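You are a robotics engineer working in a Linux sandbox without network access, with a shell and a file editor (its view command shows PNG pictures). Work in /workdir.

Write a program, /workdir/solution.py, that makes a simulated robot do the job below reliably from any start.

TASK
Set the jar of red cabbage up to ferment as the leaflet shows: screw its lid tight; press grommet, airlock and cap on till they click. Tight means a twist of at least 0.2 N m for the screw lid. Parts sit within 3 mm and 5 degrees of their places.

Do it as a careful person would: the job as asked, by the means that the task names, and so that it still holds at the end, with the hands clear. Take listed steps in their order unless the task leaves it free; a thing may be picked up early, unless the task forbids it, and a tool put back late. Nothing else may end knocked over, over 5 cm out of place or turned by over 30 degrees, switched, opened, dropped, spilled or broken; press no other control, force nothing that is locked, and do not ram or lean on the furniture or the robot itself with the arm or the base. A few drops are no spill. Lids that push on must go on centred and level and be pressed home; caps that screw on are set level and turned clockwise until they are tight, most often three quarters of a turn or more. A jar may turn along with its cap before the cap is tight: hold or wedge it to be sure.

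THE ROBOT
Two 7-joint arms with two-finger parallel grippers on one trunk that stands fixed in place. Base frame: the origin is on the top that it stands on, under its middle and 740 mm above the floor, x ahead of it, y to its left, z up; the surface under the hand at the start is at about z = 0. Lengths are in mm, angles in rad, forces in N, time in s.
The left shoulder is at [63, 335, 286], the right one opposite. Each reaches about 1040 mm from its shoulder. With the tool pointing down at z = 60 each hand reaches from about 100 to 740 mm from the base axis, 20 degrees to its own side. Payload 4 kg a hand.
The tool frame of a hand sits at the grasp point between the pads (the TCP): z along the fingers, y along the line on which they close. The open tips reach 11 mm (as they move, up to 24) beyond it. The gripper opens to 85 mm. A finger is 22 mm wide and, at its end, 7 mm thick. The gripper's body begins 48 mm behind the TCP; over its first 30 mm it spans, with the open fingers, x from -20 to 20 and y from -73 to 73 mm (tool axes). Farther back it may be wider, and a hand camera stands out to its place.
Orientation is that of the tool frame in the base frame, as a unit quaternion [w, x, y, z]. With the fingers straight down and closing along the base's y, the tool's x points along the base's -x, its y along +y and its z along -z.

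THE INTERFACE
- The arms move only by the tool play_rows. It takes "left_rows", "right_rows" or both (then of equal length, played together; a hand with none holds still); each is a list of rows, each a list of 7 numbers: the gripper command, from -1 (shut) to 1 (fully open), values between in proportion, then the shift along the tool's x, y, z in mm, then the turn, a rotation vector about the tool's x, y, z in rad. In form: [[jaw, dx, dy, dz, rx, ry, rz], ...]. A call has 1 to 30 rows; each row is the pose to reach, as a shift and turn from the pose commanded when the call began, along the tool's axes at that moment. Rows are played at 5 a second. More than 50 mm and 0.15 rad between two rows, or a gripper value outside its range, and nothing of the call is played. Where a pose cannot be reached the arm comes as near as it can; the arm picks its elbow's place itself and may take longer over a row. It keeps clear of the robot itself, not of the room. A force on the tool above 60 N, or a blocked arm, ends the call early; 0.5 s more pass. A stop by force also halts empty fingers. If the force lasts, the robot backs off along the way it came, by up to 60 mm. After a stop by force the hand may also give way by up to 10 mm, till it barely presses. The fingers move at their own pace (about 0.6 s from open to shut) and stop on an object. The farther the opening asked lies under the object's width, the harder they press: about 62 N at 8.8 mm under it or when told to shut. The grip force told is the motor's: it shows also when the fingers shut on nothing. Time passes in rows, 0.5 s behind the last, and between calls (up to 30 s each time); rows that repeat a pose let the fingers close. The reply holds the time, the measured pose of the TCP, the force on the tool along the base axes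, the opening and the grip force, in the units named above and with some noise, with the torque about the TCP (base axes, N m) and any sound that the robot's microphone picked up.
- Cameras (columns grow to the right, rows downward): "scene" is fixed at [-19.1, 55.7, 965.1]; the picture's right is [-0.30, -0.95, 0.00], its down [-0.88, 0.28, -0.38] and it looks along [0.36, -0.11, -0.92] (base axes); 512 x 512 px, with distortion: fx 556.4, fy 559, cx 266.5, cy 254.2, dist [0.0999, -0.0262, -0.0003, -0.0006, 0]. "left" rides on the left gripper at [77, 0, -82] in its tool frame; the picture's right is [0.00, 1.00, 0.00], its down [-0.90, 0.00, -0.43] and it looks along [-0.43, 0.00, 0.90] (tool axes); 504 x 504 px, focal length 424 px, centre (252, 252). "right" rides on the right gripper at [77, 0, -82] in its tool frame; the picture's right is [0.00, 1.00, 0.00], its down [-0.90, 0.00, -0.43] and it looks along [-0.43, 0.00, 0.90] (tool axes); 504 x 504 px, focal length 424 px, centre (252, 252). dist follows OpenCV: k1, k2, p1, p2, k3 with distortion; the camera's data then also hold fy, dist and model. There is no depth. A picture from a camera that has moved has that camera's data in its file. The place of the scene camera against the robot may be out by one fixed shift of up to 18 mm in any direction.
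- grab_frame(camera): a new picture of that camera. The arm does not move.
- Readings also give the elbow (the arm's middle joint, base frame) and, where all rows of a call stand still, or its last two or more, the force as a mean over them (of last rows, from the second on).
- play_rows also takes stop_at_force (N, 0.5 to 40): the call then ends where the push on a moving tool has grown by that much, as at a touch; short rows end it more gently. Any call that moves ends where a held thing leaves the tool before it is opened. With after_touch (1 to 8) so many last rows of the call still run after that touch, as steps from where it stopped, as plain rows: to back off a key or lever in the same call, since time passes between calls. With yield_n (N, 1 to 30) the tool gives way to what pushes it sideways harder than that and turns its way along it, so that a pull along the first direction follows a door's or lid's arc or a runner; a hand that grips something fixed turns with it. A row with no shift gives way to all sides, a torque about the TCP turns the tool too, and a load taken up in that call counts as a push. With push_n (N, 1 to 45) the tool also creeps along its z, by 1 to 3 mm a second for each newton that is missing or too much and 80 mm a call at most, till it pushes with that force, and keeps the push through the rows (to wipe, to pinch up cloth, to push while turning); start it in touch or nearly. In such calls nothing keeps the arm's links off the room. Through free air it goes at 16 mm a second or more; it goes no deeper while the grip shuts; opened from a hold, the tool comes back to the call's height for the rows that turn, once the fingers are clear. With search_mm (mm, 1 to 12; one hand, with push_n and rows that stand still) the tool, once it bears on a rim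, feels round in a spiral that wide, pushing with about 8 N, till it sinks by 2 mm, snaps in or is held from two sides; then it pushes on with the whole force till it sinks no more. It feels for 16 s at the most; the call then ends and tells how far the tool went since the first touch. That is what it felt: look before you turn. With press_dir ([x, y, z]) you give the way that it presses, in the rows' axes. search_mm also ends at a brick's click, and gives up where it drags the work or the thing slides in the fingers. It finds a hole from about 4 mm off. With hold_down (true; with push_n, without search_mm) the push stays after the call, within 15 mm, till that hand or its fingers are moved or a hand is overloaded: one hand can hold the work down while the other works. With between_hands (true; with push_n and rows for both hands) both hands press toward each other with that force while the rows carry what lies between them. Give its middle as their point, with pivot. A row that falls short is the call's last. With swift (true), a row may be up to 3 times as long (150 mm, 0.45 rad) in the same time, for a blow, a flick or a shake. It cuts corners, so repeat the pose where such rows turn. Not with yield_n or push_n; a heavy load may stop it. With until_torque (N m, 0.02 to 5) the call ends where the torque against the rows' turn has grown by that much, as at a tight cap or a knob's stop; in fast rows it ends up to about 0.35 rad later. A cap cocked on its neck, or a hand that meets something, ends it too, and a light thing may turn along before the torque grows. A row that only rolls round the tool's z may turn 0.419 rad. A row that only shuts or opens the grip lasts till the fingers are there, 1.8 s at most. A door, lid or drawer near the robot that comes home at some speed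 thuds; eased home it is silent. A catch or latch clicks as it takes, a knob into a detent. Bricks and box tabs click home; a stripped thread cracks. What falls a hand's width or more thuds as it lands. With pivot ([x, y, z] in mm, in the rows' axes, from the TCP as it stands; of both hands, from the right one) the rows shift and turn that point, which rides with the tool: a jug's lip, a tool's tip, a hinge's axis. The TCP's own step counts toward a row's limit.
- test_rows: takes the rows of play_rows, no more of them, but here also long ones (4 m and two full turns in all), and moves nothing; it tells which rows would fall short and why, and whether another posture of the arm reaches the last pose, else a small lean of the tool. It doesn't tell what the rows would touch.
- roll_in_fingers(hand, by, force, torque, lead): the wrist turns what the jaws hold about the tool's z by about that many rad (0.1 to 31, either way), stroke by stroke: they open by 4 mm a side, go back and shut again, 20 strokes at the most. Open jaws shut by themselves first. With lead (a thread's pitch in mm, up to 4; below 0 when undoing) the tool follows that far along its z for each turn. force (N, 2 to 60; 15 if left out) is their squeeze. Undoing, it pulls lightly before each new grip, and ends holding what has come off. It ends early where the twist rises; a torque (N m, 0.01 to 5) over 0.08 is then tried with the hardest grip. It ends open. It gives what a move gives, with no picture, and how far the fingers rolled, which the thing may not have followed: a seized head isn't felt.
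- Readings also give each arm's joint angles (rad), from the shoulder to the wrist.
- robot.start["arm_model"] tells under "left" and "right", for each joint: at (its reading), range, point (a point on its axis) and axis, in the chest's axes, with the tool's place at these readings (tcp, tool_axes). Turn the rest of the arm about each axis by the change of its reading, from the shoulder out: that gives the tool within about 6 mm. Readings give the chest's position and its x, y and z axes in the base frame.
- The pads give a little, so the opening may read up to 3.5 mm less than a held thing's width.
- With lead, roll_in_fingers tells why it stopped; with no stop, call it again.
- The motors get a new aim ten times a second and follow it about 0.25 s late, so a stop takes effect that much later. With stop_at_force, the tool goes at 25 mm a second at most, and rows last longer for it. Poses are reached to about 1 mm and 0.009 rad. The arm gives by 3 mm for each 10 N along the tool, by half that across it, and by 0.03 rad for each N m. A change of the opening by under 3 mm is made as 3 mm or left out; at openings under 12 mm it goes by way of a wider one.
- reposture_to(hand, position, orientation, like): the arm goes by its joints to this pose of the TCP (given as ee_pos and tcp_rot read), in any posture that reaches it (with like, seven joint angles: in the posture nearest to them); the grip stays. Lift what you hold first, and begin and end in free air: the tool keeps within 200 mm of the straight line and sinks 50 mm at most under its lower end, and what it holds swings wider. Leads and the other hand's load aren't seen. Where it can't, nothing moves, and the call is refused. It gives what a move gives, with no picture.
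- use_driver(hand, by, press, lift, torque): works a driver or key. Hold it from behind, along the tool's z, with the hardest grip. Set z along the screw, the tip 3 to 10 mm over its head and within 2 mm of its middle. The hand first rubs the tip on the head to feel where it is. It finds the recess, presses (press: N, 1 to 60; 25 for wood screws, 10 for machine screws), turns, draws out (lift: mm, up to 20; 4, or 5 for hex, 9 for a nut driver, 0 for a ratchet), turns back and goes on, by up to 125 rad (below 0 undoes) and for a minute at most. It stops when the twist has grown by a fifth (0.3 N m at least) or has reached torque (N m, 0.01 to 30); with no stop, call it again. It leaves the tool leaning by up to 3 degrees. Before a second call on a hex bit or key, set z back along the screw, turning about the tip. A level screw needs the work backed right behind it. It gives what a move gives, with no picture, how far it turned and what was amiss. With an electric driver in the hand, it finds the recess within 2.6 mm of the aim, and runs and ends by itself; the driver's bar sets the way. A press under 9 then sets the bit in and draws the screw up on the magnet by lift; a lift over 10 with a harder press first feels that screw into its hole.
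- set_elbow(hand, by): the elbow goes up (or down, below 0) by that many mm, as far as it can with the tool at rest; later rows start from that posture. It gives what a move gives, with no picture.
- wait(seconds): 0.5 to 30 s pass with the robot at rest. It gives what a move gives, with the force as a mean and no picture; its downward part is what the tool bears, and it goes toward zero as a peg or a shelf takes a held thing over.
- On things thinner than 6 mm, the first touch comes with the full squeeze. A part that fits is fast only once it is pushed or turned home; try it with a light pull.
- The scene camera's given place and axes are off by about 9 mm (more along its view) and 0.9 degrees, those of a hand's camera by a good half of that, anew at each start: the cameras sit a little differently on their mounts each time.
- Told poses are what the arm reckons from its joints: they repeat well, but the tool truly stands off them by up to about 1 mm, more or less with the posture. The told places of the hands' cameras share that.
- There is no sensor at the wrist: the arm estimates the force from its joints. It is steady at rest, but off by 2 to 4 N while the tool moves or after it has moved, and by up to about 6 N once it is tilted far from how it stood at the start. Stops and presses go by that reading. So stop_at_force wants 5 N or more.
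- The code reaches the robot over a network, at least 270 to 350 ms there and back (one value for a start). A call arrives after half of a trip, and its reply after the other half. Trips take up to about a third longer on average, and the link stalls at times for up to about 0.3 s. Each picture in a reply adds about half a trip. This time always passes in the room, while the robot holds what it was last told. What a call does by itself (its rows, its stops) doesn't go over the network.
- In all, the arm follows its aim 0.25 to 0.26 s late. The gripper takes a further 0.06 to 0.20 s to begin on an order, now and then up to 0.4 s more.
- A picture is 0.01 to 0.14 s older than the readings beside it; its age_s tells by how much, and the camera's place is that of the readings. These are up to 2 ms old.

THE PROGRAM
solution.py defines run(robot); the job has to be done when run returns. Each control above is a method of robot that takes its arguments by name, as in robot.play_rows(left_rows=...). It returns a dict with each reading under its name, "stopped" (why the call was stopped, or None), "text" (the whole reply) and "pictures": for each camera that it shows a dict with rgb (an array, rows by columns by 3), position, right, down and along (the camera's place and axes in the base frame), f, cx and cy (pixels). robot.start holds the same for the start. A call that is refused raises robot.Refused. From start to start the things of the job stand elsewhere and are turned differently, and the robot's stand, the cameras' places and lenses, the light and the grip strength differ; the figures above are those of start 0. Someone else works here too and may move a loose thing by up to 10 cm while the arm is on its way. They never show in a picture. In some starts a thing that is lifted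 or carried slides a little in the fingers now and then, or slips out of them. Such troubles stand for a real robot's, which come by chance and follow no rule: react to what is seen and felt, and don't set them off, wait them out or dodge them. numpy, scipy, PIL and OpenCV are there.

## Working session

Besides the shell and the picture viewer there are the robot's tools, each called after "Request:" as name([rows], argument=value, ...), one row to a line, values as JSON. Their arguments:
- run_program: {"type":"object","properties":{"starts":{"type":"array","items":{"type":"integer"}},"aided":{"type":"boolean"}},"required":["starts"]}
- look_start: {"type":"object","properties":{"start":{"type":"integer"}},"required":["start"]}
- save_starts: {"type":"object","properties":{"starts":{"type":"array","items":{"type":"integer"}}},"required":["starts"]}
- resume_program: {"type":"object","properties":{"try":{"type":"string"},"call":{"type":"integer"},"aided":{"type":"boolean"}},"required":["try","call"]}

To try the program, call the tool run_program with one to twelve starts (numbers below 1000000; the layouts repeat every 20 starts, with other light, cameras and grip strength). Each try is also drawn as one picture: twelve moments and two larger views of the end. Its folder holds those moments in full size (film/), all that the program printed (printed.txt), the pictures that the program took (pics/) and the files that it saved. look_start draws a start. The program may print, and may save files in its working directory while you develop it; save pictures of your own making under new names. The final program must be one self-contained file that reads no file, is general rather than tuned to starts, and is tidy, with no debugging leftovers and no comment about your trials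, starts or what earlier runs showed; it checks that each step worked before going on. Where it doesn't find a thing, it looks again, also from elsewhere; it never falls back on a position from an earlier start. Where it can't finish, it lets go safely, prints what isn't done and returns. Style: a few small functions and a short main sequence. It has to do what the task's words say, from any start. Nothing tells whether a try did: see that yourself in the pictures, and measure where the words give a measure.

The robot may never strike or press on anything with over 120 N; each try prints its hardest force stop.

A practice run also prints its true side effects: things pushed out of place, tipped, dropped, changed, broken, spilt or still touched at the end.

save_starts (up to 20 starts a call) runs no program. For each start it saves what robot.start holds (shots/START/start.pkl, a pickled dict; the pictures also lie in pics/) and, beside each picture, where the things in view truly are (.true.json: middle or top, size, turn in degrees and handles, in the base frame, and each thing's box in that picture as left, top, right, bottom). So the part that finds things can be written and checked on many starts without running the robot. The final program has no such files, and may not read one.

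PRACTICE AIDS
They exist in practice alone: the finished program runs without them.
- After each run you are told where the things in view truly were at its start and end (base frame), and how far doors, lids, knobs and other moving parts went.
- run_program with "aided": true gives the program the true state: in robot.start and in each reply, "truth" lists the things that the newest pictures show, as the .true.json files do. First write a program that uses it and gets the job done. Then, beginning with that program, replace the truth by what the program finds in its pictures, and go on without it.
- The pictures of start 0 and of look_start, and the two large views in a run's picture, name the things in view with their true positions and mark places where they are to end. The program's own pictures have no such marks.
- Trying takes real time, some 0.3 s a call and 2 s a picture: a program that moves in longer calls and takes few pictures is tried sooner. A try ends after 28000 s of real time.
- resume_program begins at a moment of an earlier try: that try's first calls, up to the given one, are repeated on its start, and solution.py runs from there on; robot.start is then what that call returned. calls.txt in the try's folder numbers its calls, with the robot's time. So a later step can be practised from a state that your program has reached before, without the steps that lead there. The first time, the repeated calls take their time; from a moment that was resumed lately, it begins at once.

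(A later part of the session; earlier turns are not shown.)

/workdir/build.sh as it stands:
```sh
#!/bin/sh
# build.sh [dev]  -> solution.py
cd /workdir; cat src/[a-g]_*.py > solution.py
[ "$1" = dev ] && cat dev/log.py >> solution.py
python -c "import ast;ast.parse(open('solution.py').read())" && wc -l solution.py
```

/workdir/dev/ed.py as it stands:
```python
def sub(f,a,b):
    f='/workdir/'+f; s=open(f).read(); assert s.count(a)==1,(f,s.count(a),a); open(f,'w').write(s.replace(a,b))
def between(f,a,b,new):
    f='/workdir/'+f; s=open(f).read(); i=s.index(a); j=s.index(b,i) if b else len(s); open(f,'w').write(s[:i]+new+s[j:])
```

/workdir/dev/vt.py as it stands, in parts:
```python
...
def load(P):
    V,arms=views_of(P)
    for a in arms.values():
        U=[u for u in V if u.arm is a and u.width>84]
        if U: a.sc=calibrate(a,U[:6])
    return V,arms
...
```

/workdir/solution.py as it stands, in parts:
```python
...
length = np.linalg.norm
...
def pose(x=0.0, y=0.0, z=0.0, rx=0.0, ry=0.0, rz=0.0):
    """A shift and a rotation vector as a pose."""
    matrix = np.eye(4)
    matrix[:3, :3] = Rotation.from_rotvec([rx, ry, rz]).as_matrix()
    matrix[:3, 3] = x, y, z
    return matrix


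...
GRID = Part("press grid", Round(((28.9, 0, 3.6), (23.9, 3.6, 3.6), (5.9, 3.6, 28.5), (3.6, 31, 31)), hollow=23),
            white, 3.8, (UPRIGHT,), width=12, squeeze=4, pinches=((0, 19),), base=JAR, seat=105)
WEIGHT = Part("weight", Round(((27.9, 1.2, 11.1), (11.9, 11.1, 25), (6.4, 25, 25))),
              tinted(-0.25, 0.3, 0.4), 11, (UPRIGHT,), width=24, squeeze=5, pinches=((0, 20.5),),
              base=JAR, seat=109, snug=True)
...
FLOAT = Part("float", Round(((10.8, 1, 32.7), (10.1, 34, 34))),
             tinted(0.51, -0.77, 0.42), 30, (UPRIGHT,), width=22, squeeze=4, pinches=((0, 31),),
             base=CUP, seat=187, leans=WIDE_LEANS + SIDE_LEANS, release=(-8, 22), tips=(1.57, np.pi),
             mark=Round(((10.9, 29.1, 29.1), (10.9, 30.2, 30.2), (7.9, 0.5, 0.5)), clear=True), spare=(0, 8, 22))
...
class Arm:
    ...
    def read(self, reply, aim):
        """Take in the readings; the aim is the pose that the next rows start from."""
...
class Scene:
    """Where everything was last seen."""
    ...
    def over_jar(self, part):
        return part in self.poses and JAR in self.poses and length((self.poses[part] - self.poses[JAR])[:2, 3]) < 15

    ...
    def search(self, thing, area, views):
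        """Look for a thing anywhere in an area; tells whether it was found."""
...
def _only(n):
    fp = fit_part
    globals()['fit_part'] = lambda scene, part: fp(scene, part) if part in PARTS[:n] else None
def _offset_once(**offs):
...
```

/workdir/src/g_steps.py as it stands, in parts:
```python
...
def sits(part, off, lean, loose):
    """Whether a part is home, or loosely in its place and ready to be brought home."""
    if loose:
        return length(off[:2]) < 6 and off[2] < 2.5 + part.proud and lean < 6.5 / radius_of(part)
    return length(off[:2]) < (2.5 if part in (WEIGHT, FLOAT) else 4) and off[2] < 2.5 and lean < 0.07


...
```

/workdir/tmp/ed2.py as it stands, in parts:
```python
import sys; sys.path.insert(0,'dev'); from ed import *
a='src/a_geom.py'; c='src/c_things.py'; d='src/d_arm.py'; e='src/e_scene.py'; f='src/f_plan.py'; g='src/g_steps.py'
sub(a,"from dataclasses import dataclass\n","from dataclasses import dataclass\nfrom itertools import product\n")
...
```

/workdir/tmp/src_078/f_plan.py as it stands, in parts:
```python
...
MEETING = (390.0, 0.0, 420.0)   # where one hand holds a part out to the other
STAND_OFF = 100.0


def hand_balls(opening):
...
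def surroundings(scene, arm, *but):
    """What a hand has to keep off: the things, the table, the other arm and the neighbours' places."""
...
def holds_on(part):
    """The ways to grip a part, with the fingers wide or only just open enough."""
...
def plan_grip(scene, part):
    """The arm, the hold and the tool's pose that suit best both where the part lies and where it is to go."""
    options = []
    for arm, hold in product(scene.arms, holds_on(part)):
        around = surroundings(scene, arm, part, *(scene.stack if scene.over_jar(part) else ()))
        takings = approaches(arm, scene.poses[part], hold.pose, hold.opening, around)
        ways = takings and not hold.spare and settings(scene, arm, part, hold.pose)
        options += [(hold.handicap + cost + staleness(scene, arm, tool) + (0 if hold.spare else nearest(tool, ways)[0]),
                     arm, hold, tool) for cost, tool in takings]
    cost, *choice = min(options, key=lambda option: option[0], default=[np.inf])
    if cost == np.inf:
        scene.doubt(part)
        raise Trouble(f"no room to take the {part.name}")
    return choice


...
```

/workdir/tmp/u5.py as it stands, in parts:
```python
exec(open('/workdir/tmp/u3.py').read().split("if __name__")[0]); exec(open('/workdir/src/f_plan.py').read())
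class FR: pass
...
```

```bash
cd /workdir && python - <<'E'
import glob,re,numpy as np
v=[]
for d in sorted(glob.glob('runs/0[5-9]*')):
    if d[5:8] in('091','092','093','094'): continue
    try: L=open(d+'/log.txt',errors='ignore').read().split('\n')
    except: continue
    on=False
    for l in L:
        if '>> inspect' in l: on='weight' in l
        elif '>> ' in l: on=False
        elif on and ' fit pic' in l and 'weight' in l:
            m=np.array(re.search(r'moved \[(.*?)\]',l).group(1).split(),float); v.append((round(float(np.hypot(*m[:2])),1),d[5:])); on=False
v.sort(); print(len(v),v[-10:], np.median([x[0] for x in v]))
E
python - <<'E'
exec(open('/workdir/dev/ed.py').read())
sub('src/f_plan.py','''    options = []
    for arm, hold in product(scene.arms, holds_on(part)):
        around = surroundings(scene, arm, part, *(scene.stack if scene.over_jar(part) else ()))
''','''    options, on_jar = [], scene.over_jar(part)
    widest = NECK_OPENING if on_jar and part in (GRID, WEIGHT) else np.inf
    for arm, hold in product(scene.arms, (hold for hold in holds_on(part) if hold.opening < widest)):
        around = surroundings(scene, arm, part, *(scene.stack if on_jar else ()))
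''')
sub('src/f_plan.py','STAND_OFF = 100.0\n','STAND_OFF = 100.0\nNECK_OPENING = 33.0             # the widest at which the fingers pass the jar\'s neck\n')
sub('src/g_steps.py','(2.5 if part in (WEIGHT, FLOAT) else 4)','(2.7 if part in (WEIGHT, FLOAT) else 4)')
E
./build.sh && python - <<'E'
import solution as S, numpy as np, pickle, types
start=pickle.load(open(sorted(__import__('glob').glob('shots/*/start.pkl'))[0],'rb'))
s=S.Scene(types.SimpleNamespace(start=start,Refused=Exception)); s.stack=[S.JAR,S.GRID]
s.poses={S.JAR:S.pose(300,-60,0),S.GRID:S.pose(300,-60,105),S.WEIGHT:S.pose(302,-59,109),S.LID:S.pose(150,-200,0),S.LEAFLET:S.pose(450,50,0)}
for p in (S.WEIGHT,S.LID):
    a,h,t=S.plan_grip(s,p); print(p.name,a.side,h.opening,t[:3,3].round(1))
E
```

```text
91 [(1.5, '072_start167'), (1.6, '058_start119'), (1.6, '072_start161'), (1.6, '090_start183'), (1.7, '090_start181'), (1.8, '058_start112'), (1.8, '067_start150'), (2.1, '072_start163'), (2.3, '059_start127'), (2.5, '077_start168')] 0.7
1362 solution.py
weight left 31 [302.  -59.  147.1]Traceback (most recent call last):
  File "<stdin>", line 6, in <module>
  File "/workdir/solution.py", line 914, in plan_grip
    ways = takings and not hold.spare and settings(scene, arm, part, hold.pose)
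                                          ~~~~~~~~^^^^^^^^^^^^^^^^^^^^^^^^^^^^^
  File "/workdir/solution.py", line 898, in settings
    return approaches(arm, scene.seat(part), hold, part.width + 8, surroundings(scene, arm, part, *scene.stack))
                           ~~~~~~~~~~^^^^^^
  File "/workdir/solution.py", line 691, in seat
    return pose(*self.poses[part.base][:2, 3], part.seat)
                 ~~~~~~~~~~^^^^^^^^^^^
KeyError: Part(name='sealing ring', shape=Hoop(cylinders=((38.7, 0, 6.8),), clear=True, bulk=(), hollow=33.8), colour=<function tinted.<locals>.<lambda> at 0x7fa2da009440>, face=6.4, attitudes=([array([[ 1.,  0.,  0.,  0.],
       [ 0.,  1.,  0.,  0.],
       [ 0.,  0.,  1., 16.],
       [ 0.,  0.,  0.,  1.]])], [array([[1., 0., 0., 0.],
       [0., 1., 0., 0.],
       [0., 0., 1., 0.],
       [0., 0., 0., 1.]])]), seat=134, tips=(), mark=None, width=5, squeeze=5, pinches=((36, 1), (36, 6.5), (36, 8)), base=Thing(name='jar', shape=Round(cylinders=((57.7, 86, 86), (55.5, 83.5, 83.5), (39, 106, 106), (36.2, 103, 103), (38.8, 132.5, 132.5), (33.8, 138.7, 138.7), (31.2, 139, 139)), clear=True, bulk=((58, 0, 88), (50, 88, 98), (40, 98, 140)), hollow=-1.0), colour=<function tinted.<locals>.<lambda> at 0x7fa2da0093a0>, face=85, attitudes=([array([[1., 0., 0., 0.],
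       [0., 1., 0., 0.],
       [0., 0., 1., 0.],
       [0., 0., 0., 1.]])],), seat=0.0, tips=(), mark=None), leans=(0.0,), bite=6.0, spare=None, proud=8, release=(-8, 24), snug=False, press=None)
```

```bash
cd /workdir && ./build.sh dev && cat >> solution.py <<'E'
_offset_once(weight=(2.2,1.8)); _only(2)
_sits = sits
def sits(part, off, lean, loose): return _sits(part, off, lean, loose) and (part is not WEIGHT or length(off[:2]) < 1.9)
E
python -c "import ast;ast.parse(open('/workdir/solution.py').read())"
```

```text
1536 solution.py
```

Request:
run_program(starts=[193,197,198], aided=true)

```text
start 193: the program ran to its end; ended at 418 s after 137 calls; force stops 0; side effects: none; picture: runs/095_start193/film.png
truly, at the start (base frame, mm): jar of red cabbage middle [278.0, -98.0, 70.0], turned -90.0 degrees; press grid middle [291.0, -206.0, 16.0], turned -93.0 degrees; stoneware weight middle [127.0, -58.0, 13.0], turned 61.0 degrees; sealing ring middle [238.0, 49.0, 19.0], turned -88.0 degrees; float middle [216.0, 220.0, 17.0], turned -10.0 degrees; screw lid middle [329.0, -359.0, 22.0], turned -29.0 degrees; grommet middle [349.0, 26.0, 36.0], turned -88.0 degrees; airlock cup middle [369.0, 127.0, 18.0], turned 158.0 degrees; airlock cap middle [280.0, 273.0, 8.0], turned 170.0 degrees; leaflet middle [508.0, 38.0, 133.0], turned -88.0 degrees; drying rest middle [283.0, 51.0, 17.0], turned -88.0 degrees; leaflet middle [721.0, 80.0, 133.0], turned 90.0 degrees
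truly, at the end (base frame, mm): jar of red cabbage middle [278.0, -98.0, 70.0], turned -90.0 degrees; press grid middle [278.0, -99.0, 121.0], turned -93.0 degrees; stoneware weight middle [278.0, -99.0, 122.0], turned 61.0 degrees; sealing ring middle [238.0, 49.0, 19.0], turned -88.0 degrees; float middle [216.0, 220.0, 17.0], turned -10.0 degrees; screw lid middle [329.0, -359.0, 22.0], turned -29.0 degrees; grommet middle [349.0, 26.0, 36.0], turned -88.0 degrees; airlock cup middle [369.0, 127.0, 18.0], turned 158.0 degrees; airlock cap middle [280.0, 273.0, 8.0], turned 170.0 degrees; copper hopper middle [255.0, -590.0, 144.0], turned -90.0 degrees; coffee mill middle [255.0, -590.0, 103.0], turned -90.0 degrees; grounds drawer middle [237.0, -590.0, 44.0], turned -90.0 degrees; scrap tray middle [240.0, -755.0, 14.0], turned -90.0 degrees; new burr middle [220.0, -460.0, 41.0], turned -90.0 degrees
weight: it does not sit right

start 197: the program ran to its end; ended at 429 s after 137 calls; force stops 0; side effects: none; picture: runs/095_start197/film.png
truly, at the start (base frame, mm): jar of red cabbage middle [309.0, -63.0, 70.0], turned -100.0 degrees; press grid middle [376.0, -354.0, 16.0], turned -65.0 degrees; stoneware weight middle [318.0, -266.0, 13.0], turned -82.0 degrees; sealing ring middle [242.0, 122.0, 19.0], turned -115.0 degrees; float middle [162.0, 248.0, 17.0], turned -125.0 degrees; screw lid middle [152.0, -191.0, 22.0], turned 99.0 degrees; grommet middle [330.0, 50.0, 36.0], turned -115.0 degrees; airlock cup middle [174.0, -38.0, 18.0], turned -147.0 degrees; airlock cap middle [321.0, 258.0, 8.0], turned -10.0 degrees; leaflet middle [525.0, 68.0, 133.0], turned -89.0 degrees; drying rest middle [283.0, 102.0, 17.0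], turned -115.0 degrees; leaflet middle [721.0, 130.0, 133.0], turned 90.0 degrees; orange t-shirt middle [757.0, -269.0, 36.0], its own corners (two of the hem, then the upper outer ends) [[836.0, -264.0, 5.0], [764.0, -272.0, 5.0], [708.0, -171.0, 5.0], [812.0, -346.0, 5.0]], the middle of its top edge [673.0, -246.0, 9.0], 20% lying open; new burr middle [220.0, -410.0, 41.0], turned -90.0 degrees; enamel basin middle [760.0, -260.0, 40.0], turned 90.0 degrees
truly, at the end (base frame, mm): jar of red cabbage middle [309.0, -63.0, 70.0], turned -100.0 degrees; press grid middle [311.0, -62.0, 121.0], turned -72.0 degrees; stoneware weight middle [310.0, -62.0, 122.0], turned -84.0 degrees; sealing ring middle [242.0, 122.0, 19.0], turned -115.0 degrees; float middle [162.0, 248.0, 17.0], turned -125.0 degrees; screw lid middle [152.0, -191.0, 22.0], turned 99.0 degrees; grommet middle [330.0, 50.0, 36.0], turned -115.0 degrees; airlock cup middle [174.0, -38.0, 18.0], turned -147.0 degrees; airlock cap middle [321.0, 258.0, 8.0], turned -10.0 degrees; knurled nut middle [255.0, -540.0, 205.0], turned -90.0 degrees; copper hopper middle [255.0, -540.0, 144.0], turned -90.0 degrees; coffee mill middle [255.0, -540.0, 103.0], turned -90.0 degrees; grounds drawer middle [237.0, -540.0, 44.0], turned -90.0 degrees; scrap tray middle [240.0, -705.0, 14.0], turned -90.0 degrees
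weight: it does not sit right

start 198: the program ran to its end; ended at 416 s after 136 calls; force stops 0; side effects: none; picture: runs/095_start198/film.png
truly, at the start (base frame, mm): jar of red cabbage middle [285.0, -115.0, 70.0], turned -90.0 degrees; press grid middle [319.0, -265.0, 16.0], turned -62.0 degrees; stoneware weight middle [95.0, -184.0, 13.0], turned 174.0 degrees; sealing ring middle [174.0, 75.0, 19.0], turned -111.0 degrees; float middle [216.0, 189.0, 17.0], turned 47.0 degrees; screw lid middle [206.0, -262.0, 22.0], turned -153.0 degrees; grommet middle [267.0, 10.0, 36.0], turned -111.0 degrees; airlock cup middle [247.0, 183.0, 18.0], turned -73.0 degrees; airlock cap middle [329.0, 118.0, 8.0], turned -32.0 degrees; leaflet middle [479.0, 30.0, 133.0], turned -90.0 degrees; drying rest middle [216.0, 59.0, 17.0], turned -111.0 degrees; leaflet middle [671.0, 80.0, 133.0], turned 90.0 degrees; orange t-shirt middle [707.0, -319.0, 36.0], its own corners (two of the hem, then the upper outer ends) [[786.0, -315.0, 5.0], [714.0, -323.0, 5.0], [658.0, -221.0, 5.0], [762.0, -396.0, 5.0]], the middle of its top edge [623.0, -296.0, 9.0], 20% lying open
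truly, at the end (base frame, mm): jar of red cabbage middle [285.0, -115.0, 70.0], turned -90.0 degrees; press grid middle [286.0, -113.0, 121.0], turned -64.0 degrees; stoneware weight middle [285.0, -113.0, 122.0], turned 173.0 degrees; sealing ring middle [174.0, 75.0, 19.0], turned -111.0 degrees; float middle [216.0, 189.0, 17.0], turned 47.0 degrees; screw lid middle [206.0, -262.0, 22.0], turned -153.0 degrees; grommet middle [267.0, 10.0, 36.0], turned -111.0 degrees; airlock cup middle [247.0, 183.0, 18.0], turned -73.0 degrees; airlock cap middle [329.0, 118.0, 8.0], turned -32.0 degrees; knurled nut middle [205.0, -590.0, 205.0], turned -90.0 degrees; copper hopper middle [205.0, -590.0, 144.0], turned -90.0 degrees; coffee mill middle [205.0, -590.0, 103.0], turned -90.0 degrees; grounds drawer middle [187.0, -590.0, 44.0], turned -90.0 degrees; scrap tray middle [190.0, -755.0, 14.0], turned -90.0 degrees; new burr middle [170.0, -460.0, 41.0], turned -90.0 degrees
weight: it does not sit right
```

```bash
cd /workdir && ./build.sh && cp solution.py tmp/final_096.py && rm -rf tmp/src_096 && cp -r src tmp/src_096 && awk 'length>120' solution.py | head; python - <<'E'
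import ast,re,collections
s=open('solution.py').read(); t=ast.parse(s)
names=collections.Counter(re.findall(r'[A-Za-z_]\w*',s))
defs=[n.name for n in ast.walk(t) if isinstance(n,(ast.FunctionDef,ast.ClassDef))]+[x.id for n in t.body if isinstance(n,ast.Assign) for tg in n.targets for x in ast.walk(tg) if isinstance(x,ast.Name)]
print('unused',[d for d in defs if names[d]<2 and not d.startswith('__')])
E
grep -n "open(\|pickle\|truth\|print(" solution.py; python -m pyflakes solution.py 2>&1 | head; cat src/a_geom.py src/b_vision.py
```

```text
1362 solution.py
unused ['run']
1338:            print(f"{part.name}: {trouble}")
1353:            print(f"Withdrawing: {trouble}")
1360:            print("Not done:", ", ".join(left.name for left in PARTS[index:]))
python3.13: No module named pyflakes
"""Set a jar of red cabbage up to ferment: grid, weight, ring, lid, grommet, airlock, float, cap.

Lengths are in mm, angles in rad and forces in N. A pose is a 4 x 4 matrix, in the base frame
unless said otherwise. A part's own z is its axis, pointing up as it sits on the jar.
"""
import copy
from dataclasses import dataclass
from itertools import product

import cv2
import numpy as np
from scipy.spatial.transform import Rotation

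UP = np.array([0.0, 0.0, 1.0])
YAWS = np.arange(24) * np.pi / 12
inverse = np.linalg.inv
length = np.linalg.norm


class Trouble(Exception):
    """A step did not work out."""


class Missing(Trouble):
    """A thing was not to be seen from anywhere."""


# ---------------------------------------------------------------- geometry

def pose(x=0.0, y=0.0, z=0.0, rx=0.0, ry=0.0, rz=0.0):
    """A shift and a rotation vector as a pose."""
    matrix = np.eye(4)
    matrix[:3, :3] = Rotation.from_rotvec([rx, ry, rz]).as_matrix()
    matrix[:3, 3] = x, y, z
    return matrix


def step_of(matrix):
    """A pose as a shift and a rotation vector."""
    return np.r_[matrix[:3, 3], Rotation.from_matrix(matrix[:3, :3]).as_rotvec()]


def apply(matrix, points):
    return points @ matrix[:3, :3].T + matrix[:3, 3]


def raised(matrix, by):
    return pose(z=by) @ matrix


def tilt(matrix):
    """Angle between a pose's z and the vertical, up or down."""
    return np.arccos(min(1.0, abs(matrix[2, 2])))


def azimuth(vector):
    return np.arctan2(vector[1], vector[0])


def pointing(place, yaw, lean=0.0):
    """Tool pose: fingers down, camera towards yaw; lean tips the wrist away from the camera's side."""
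    return pose(*place, rz=yaw) @ pose(ry=-lean) @ pose(rx=np.pi)


def fingertip(opening):
    """How far the fingertips reach beyond the TCP."""
    return 0.92 * np.sqrt(57.15 ** 2 - (opening / 2 - 4.9) ** 2) - 28.6


class Solid:
    """A box about a pose's origin, or with two half sizes a cylinder about its z."""

    def __init__(self, where, *half):
        self.into, self.half = inverse(where), np.array(half, float)

    def distance(self, points):
        """Signed distance of points from the surface."""
        local = np.abs(apply(self.into, points))
        if len(self.half) == 2:
            local = np.stack([np.hypot(local[..., 0], local[..., 1]), local[..., 2]], -1)
        gap = local - self.half
        return length(np.maximum(gap, 0), axis=-1) + np.minimum(gap.max(-1), 0)

    def blocks(self, points, eye):
        """Whether it lies between each point and the eye."""
        start = apply(self.into, points)
        ray = apply(self.into, eye) - start + 1e-9
        middles, spans = -start / ray, (self.half[[0, -2, -1]] - 0.3) / np.abs(ray)
        if len(self.half) == 2:
            rate = np.sum(ray[..., :2] ** 2, -1, keepdims=True)
            middles[..., :2] = -np.sum((start * ray)[..., :2], -1, keepdims=True) / rate
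            room = (self.half[0] - 0.3) ** 2 - np.sum((start + middles * ray)[..., :2] ** 2, -1, keepdims=True)
            spans[..., :2] = np.sqrt(np.maximum(room, 0) / rate)
        return np.maximum((middles - spans).max(-1), 0) < np.minimum((middles + spans).min(-1), 1)


# ---------------------------------------------------------------- shapes

@dataclass(frozen=True)
class Round:
    """Cylinders (radius, from z, to z) on one axis; one of no height is just a rim."""
    cylinders: tuple
    clear: bool = False
    bulk: tuple = ()
    hollow: float = -1.0

    def solids(self, where):
        return [Solid(where @ pose(z=(low + high) / 2), radius, (high - low) / 2)
                for radius, low, high in self.bulk or self.cylinders if high > low]

    def outline(self, eye):
        """Points on the edges that face the eye, and the edges' directions."""
        points, tangents = [], []
        for radius, low, high in self.cylinders:
            angles = np.linspace(0, 2 * np.pi, int(16 + 1.5 * radius), endpoint=False)
            out = np.column_stack([np.cos(angles), np.sin(angles), 0 * angles])
            for z, open_face in {low: eye[2] < low, high: eye[2] > high}.items():
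                seen = out[(out @ eye > radius) | open_face | self.clear]
                points.append(radius * seen + z * UP)
                tangents.append(np.cross(UP, seen))
            if length(eye[:2]) > radius:
                heights = np.arange(low + 2, high - 1, 2.5)[:, None] * UP
                for angle in azimuth(eye) + np.array([-1, 1]) * np.arccos(radius / length(eye[:2])):
                    points.append(heights + radius * np.array([np.cos(angle), np.sin(angle), 0]))
                    tangents.append(0 * heights + UP)
        return np.vstack(points), np.vstack(tangents)


class Hoop(Round):
    """A thin ring, whose outline runs on both sides of its wall."""

    def outline(self, eye):
        (radius, low, high), = self.cylinders
        angles = np.linspace(0, 2 * np.pi, 90, endpoint=False)
        out = np.column_stack([np.cos(angles), np.sin(angles), 0 * angles])
        core, tangents = (radius + self.hollow) / 2 * out + (low + high) / 2 * UP, np.cross(UP, out)
        across = np.cross(tangents, eye - core)
        across /= length(across, axis=1, keepdims=True)
        halves = [np.sum(across * out, 1) * (radius - self.hollow) / 2, across[:, 2] * (high - low) / 2]
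        across *= length(halves, 1.5, axis=0)[:, None]
        return np.vstack([core + across, core - across]), np.vstack([tangents, tangents])


@dataclass(frozen=True)
class Edged:
    """Straight edges, each given by its two ends, and boxes (middle, turn, half sizes)."""
    edges: list
    boxes: tuple = ()
    clear: bool = False
    hollow: float = -1.0

    def solids(self, where):
        return [Solid(where @ pose(*middle, *turned), *half) for middle, turned, half in self.boxes]

    def outline(self, eye):
        starts, ends = np.array(self.edges, float).transpose(1, 0, 2)
        shares = np.linspace(0.1, 0.9, 16)[:, None, None]
        tangents = (ends - starts) / length(ends - starts, axis=1, keepdims=True)
        return (starts + shares * (ends - starts)).reshape(-1, 3), np.tile(tangents, (16, 1))


def rectangle(near, far, half_width):
    """The four edges of a rectangle from a near (x, z) to a far one."""
    corners = [(x, side * half_width, z) for (x, z), side in ((near, -1), (near, 1), (far, 1), (far, -1))]
    return list(zip(corners, corners[1:] + corners[:1]))


PADS = Edged([tuple((x, side * y, z) for x, y, z in edge) for side in (-1, 1) for edge in (
    ((-10.8, 42.6, 7.5), (-10.8, 42.6, -21.7)), ((-7.8, 42.6, 10.5), (7.8, 42.6, 10.5)),
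    ((10.8, 44.2, 8.5), (10.8, 44.2, -26.7)), ((10.8, 49.35, 8.5), (10.8, 49.35, -26.7)),
    ((10.8, 44.2, 7.55), (10.8, 49.35, 7.55)), ((10.8, 44.2, -26.7), (10.8, 49.35, -26.7)))])


def finger_solids(tool, opening):
    tip = fingertip(opening)
    return [Solid(tool @ pose(0, side * (opening / 2 + thick / 2), tip - behind), wide, thick / 2, long)
            for side in (-1, 1)
            for wide, thick, behind, long in ((11.5, 8, 18.5, 19), (8, 15, 30, 18), (12, 26, 55, 20))]


# ---------------------------------------------------------------- vision

def edge_field(shades):
    """At each pixel, cos and sin of twice the edge's direction, scaled to about 1 on a clean edge."""
    grey = shades.mean(2, keepdims=True)
    image = grey + 3 * cv2.GaussianBlur(shades - grey, (0, 0), 0.8)     # a pale thing may differ in hue alone
    dx, dy = (cv2.Sobel(image, cv2.CV_32F, *order, scale=0.125) for order in ((1, 0), (0, 1)))
    xx, yy, xy = (dx * dx).sum(2), (dy * dy).sum(2), (dx * dy).sum(2)
    around = cv2.GaussianBlur(xx + yy, (0, 0), 2.0)
    return np.dstack([xx - yy, 2 * xy]) / (2 * around + 1.5e-3)[..., None]


class View:
    """A picture of a hand's camera, with the place it was taken from."""

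    def __init__(self, arm, picture):
        self.arm, self.fingers = arm, finger_solids(arm.pose, arm.width)
        self.told = np.eye(4)
        self.told[:3] = np.column_stack([picture[key] for key in ("right", "down", "along", "position")])
        self.told_mount = inverse(arm.pose) @ self.told
        self.focal, self.centre = picture["f"], np.array([picture["cx"], picture["cy"]])
        self.shades = cv2.GaussianBlur(np.log(np.float32(picture["rgb"]) + 16), (0, 0), 0.7)
        self.edges = edge_field(self.shades)

    @property
    def tool(self):
        return self.told @ inverse(self.arm.told_mount)

    @property
    def camera(self):
        return self.tool @ self.arm.mount

    def moved_to(self, tool):
        """The same camera and fingers at another pose of the tool, to tell what they would see."""
        view = copy.copy(self)
        view.told, view.fingers = tool @ self.arm.told_mount, finger_solids(tool, self.arm.width)
        return view

    def project(self, points):
        local = apply(inverse(self.camera), points)
        return self.centre + self.focal * local[..., :2] / np.maximum(local[..., 2:], 1.0)

    def sees(self, points, solids):
        """Which points are in the picture and behind neither a finger nor a solid."""
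        pixels, eye = self.project(points), self.camera[:3, 3]
        seen = np.all((pixels > 3) & (pixels < np.array(self.shades.shape[1::-1]) - 4), axis=-1)
        for solid in (self.fingers + solids) * bool(seen.any()):
            seen[seen] = ~solid.blocks(points[seen], eye)
        return seen

    def tints(self, colour, points, solids):
        """A measure of colour at those of the points that are seen."""
        columns, rows = np.int32(self.project(points[self.sees(points, solids)]) + 0.5).T
        return colour(self.shades)[rows, columns]


def moved(frame, step):
    """The motion that a shift along a frame's axes and a turn round them make."""
    return frame @ pose(*step) @ inverse(frame)


def trace(shape, where, frame, view, hiders):
    """A shape's visible outline in a view: pixels, edge directions and how the pixels follow a frame's moves."""
    points, tangents = shape.outline(apply(inverse(where), view.camera[:3, 3]))
    seen = view.sees(apply(where, points), hiders + ([] if shape.clear else shape.solids(where)))
    points, tangents = apply(where, points[seen]), tangents[seen] @ where[:3, :3].T
    pixels = view.project(points)
    along = view.project(points + 0.1 * tangents) - pixels
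    angle = 2 * np.arctan2(along[:, 0], -along[:, 1])
    slopes = [view.project(apply(moved(frame, nudge), points)) - pixels for nudge in 1e-4 * np.eye(6)]
    return pixels, np.column_stack([np.cos(angle), np.sin(angle)]), np.array(slopes) * 1e4


def align(sightings, spread, rounds):
    """The step, within about spread, that lays outlines best on edges, and the share of them borne out.

    A sighting is a shape, its pose, the frame along and round whose axes it moves, a view and what may hide it.
    """
    dice, spread = np.random.default_rng(0), np.array(spread, float)
    mean, scatter = np.zeros(6), np.diag(spread)
    for count in range(rounds):
        if count % 3 == 0:
            origin, traces = mean, [(view, *trace(shape, moved(frame, mean) @ where, frame, view, hiders))
                                    for shape, where, frame, view, hiders in sightings]
        total = sum(len(pixels) for _, pixels, _, _ in traces)
        if total < 20:
            return np.zeros(6), 0.0
        offsets = dice.normal(size=(1500 if count < 2 else 300, 6)) @ scatter
        scores = np.zeros(len(offsets))
        for view, pixels, directions, slopes in traces:
            if len(pixels):
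                moves = np.tensordot(offsets, slopes, 1)
                blur = float(np.clip(0.15 * moves.std(), 0.01, 3.0))
                spots = np.float32(pixels + moves + np.tensordot(mean - origin, slopes, 1))
                found = cv2.remap(cv2.GaussianBlur(view.edges, (0, 0), blur), spots, None, cv2.INTER_LINEAR)
                scores += np.einsum("kni,ni->k", found, directions) * np.hypot(1, blur) / (total + 12 * len(traces))
        stray = np.sum(((mean + offsets) / (spread + 1e-9)) ** 2, axis=1)
        best = offsets[np.argsort(0.002 * stray - scores)[:20]]
        mean = mean + best.mean(0)
        scatter = np.linalg.qr(np.vstack([(best - best.mean(0)) / np.sqrt(20), 0.3 * scatter]))[1]
    return mean, float(scores.max())


def fit(shape, where, frame, spread, views, hiders, rounds=12):
    """Move a shape along and round a frame's axes till its outline lies on edges; gives its pose and score."""
    step, score = align([(shape, where, frame, view, hiders) for view in views], spread, rounds)
    return moved(frame, step) @ where, score


def calibrate(arm, views):
    """Find where the camera really sits on the hand, from the open fingers' pads in its pictures."""
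    arm.mount = arm.told_mount = views[0].told_mount @ pose(
        *np.mean([step_of(inverse(views[0].told_mount) @ view.told_mount) for view in views], 0))
    still = copy.copy(views[0])
    still.edges, still.fingers = np.median([view.edges for view in views], 0), []
    pads, score = fit(PADS, still.tool, still.tool, (4, 4, 6, 0.005, 0.005, 0.005), [still], [], rounds=21)
    arm.mount = inverse(pads) @ still.camera
    return score


MAP_STEP = 3.0


def lattice(x_from, x_to, y_to):
    x, y = np.meshgrid(np.arange(x_from, x_to, MAP_STEP), np.arange(-y_to, y_to, MAP_STEP))
    return np.dstack([x, y, 0 * x])


def level_map(cells, views, colour, hiders):
    """A measure of colour drawn on a lattice and averaged over the views, and where it is known."""
    total, count = np.zeros((2, *cells.shape[:2]), np.float32)
    for view in views:
        seen = view.sees(cells[::2, ::2], hiders).repeat(2, 0).repeat(2, 1)
        pixels = np.float32(view.project(cells))
        total += seen * cv2.remap(colour(view.shades), pixels, None, cv2.INTER_LINEAR, None, cv2.BORDER_REPLICATE)
        count += seen
    return total / np.maximum(count, 1), np.float32(count > 0)


def zone_mean(layer, known, zone):
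    """At each cell of a map, its mean over a zone round that cell; NaN where too little of the zone is known."""
    shown, total = (cv2.filter2D(values, -1, np.float32(zone / zone.sum()), borderType=cv2.BORDER_CONSTANT)
                    for values in (known, layer))
    return np.where(shown > 0.5, total / np.maximum(shown, 0.5), np.nan)


def likely_poses(thing, attitudes, area, views, hiders):
    """Poses at which the thing's plan stands out best in its colour from an even ground, each with the contrast."""
    height = apply(attitudes[0], (thing.face - 0.5) * UP)[2]
    colour, known = level_map(area + height * UP, views, thing.colour, hiders)
    patch, contrasts = lattice(-228, 229, 228) + height * UP, []
    for attitude in attitudes:
        away = thing.shape.solids(attitude)[0].distance(patch)
        away = np.maximum(away, thing.shape.hollow - length(patch[..., :2], axis=-1))
        ground, squares = (zone_mean(layer, known, (away > 3) & (away < 12)) for layer in (colour, colour ** 2))
        unevenness = 0.7 * np.sqrt(np.abs(squares - ground ** 2)) * isinstance(thing.shape, Round)
        contrasts.append(np.nan_to_num(zone_mean(colour, known, away < 0.5) - ground - unevenness, nan=-1.0))
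    contrast, poses = np.max(contrasts, 0), []
    floor = contrast.max() / 2.5
    while len(poses) < 6 and contrast.max() > floor:
        cell = np.unravel_index(contrast.argmax(), contrast.shape)
        poses.append((pose(*area[cell]) @ attitudes[np.argmax([layer[cell] for layer in contrasts])], contrast[cell]))
        contrast[length(area - area[cell], axis=-1) < 35] = -1
    return poses
```

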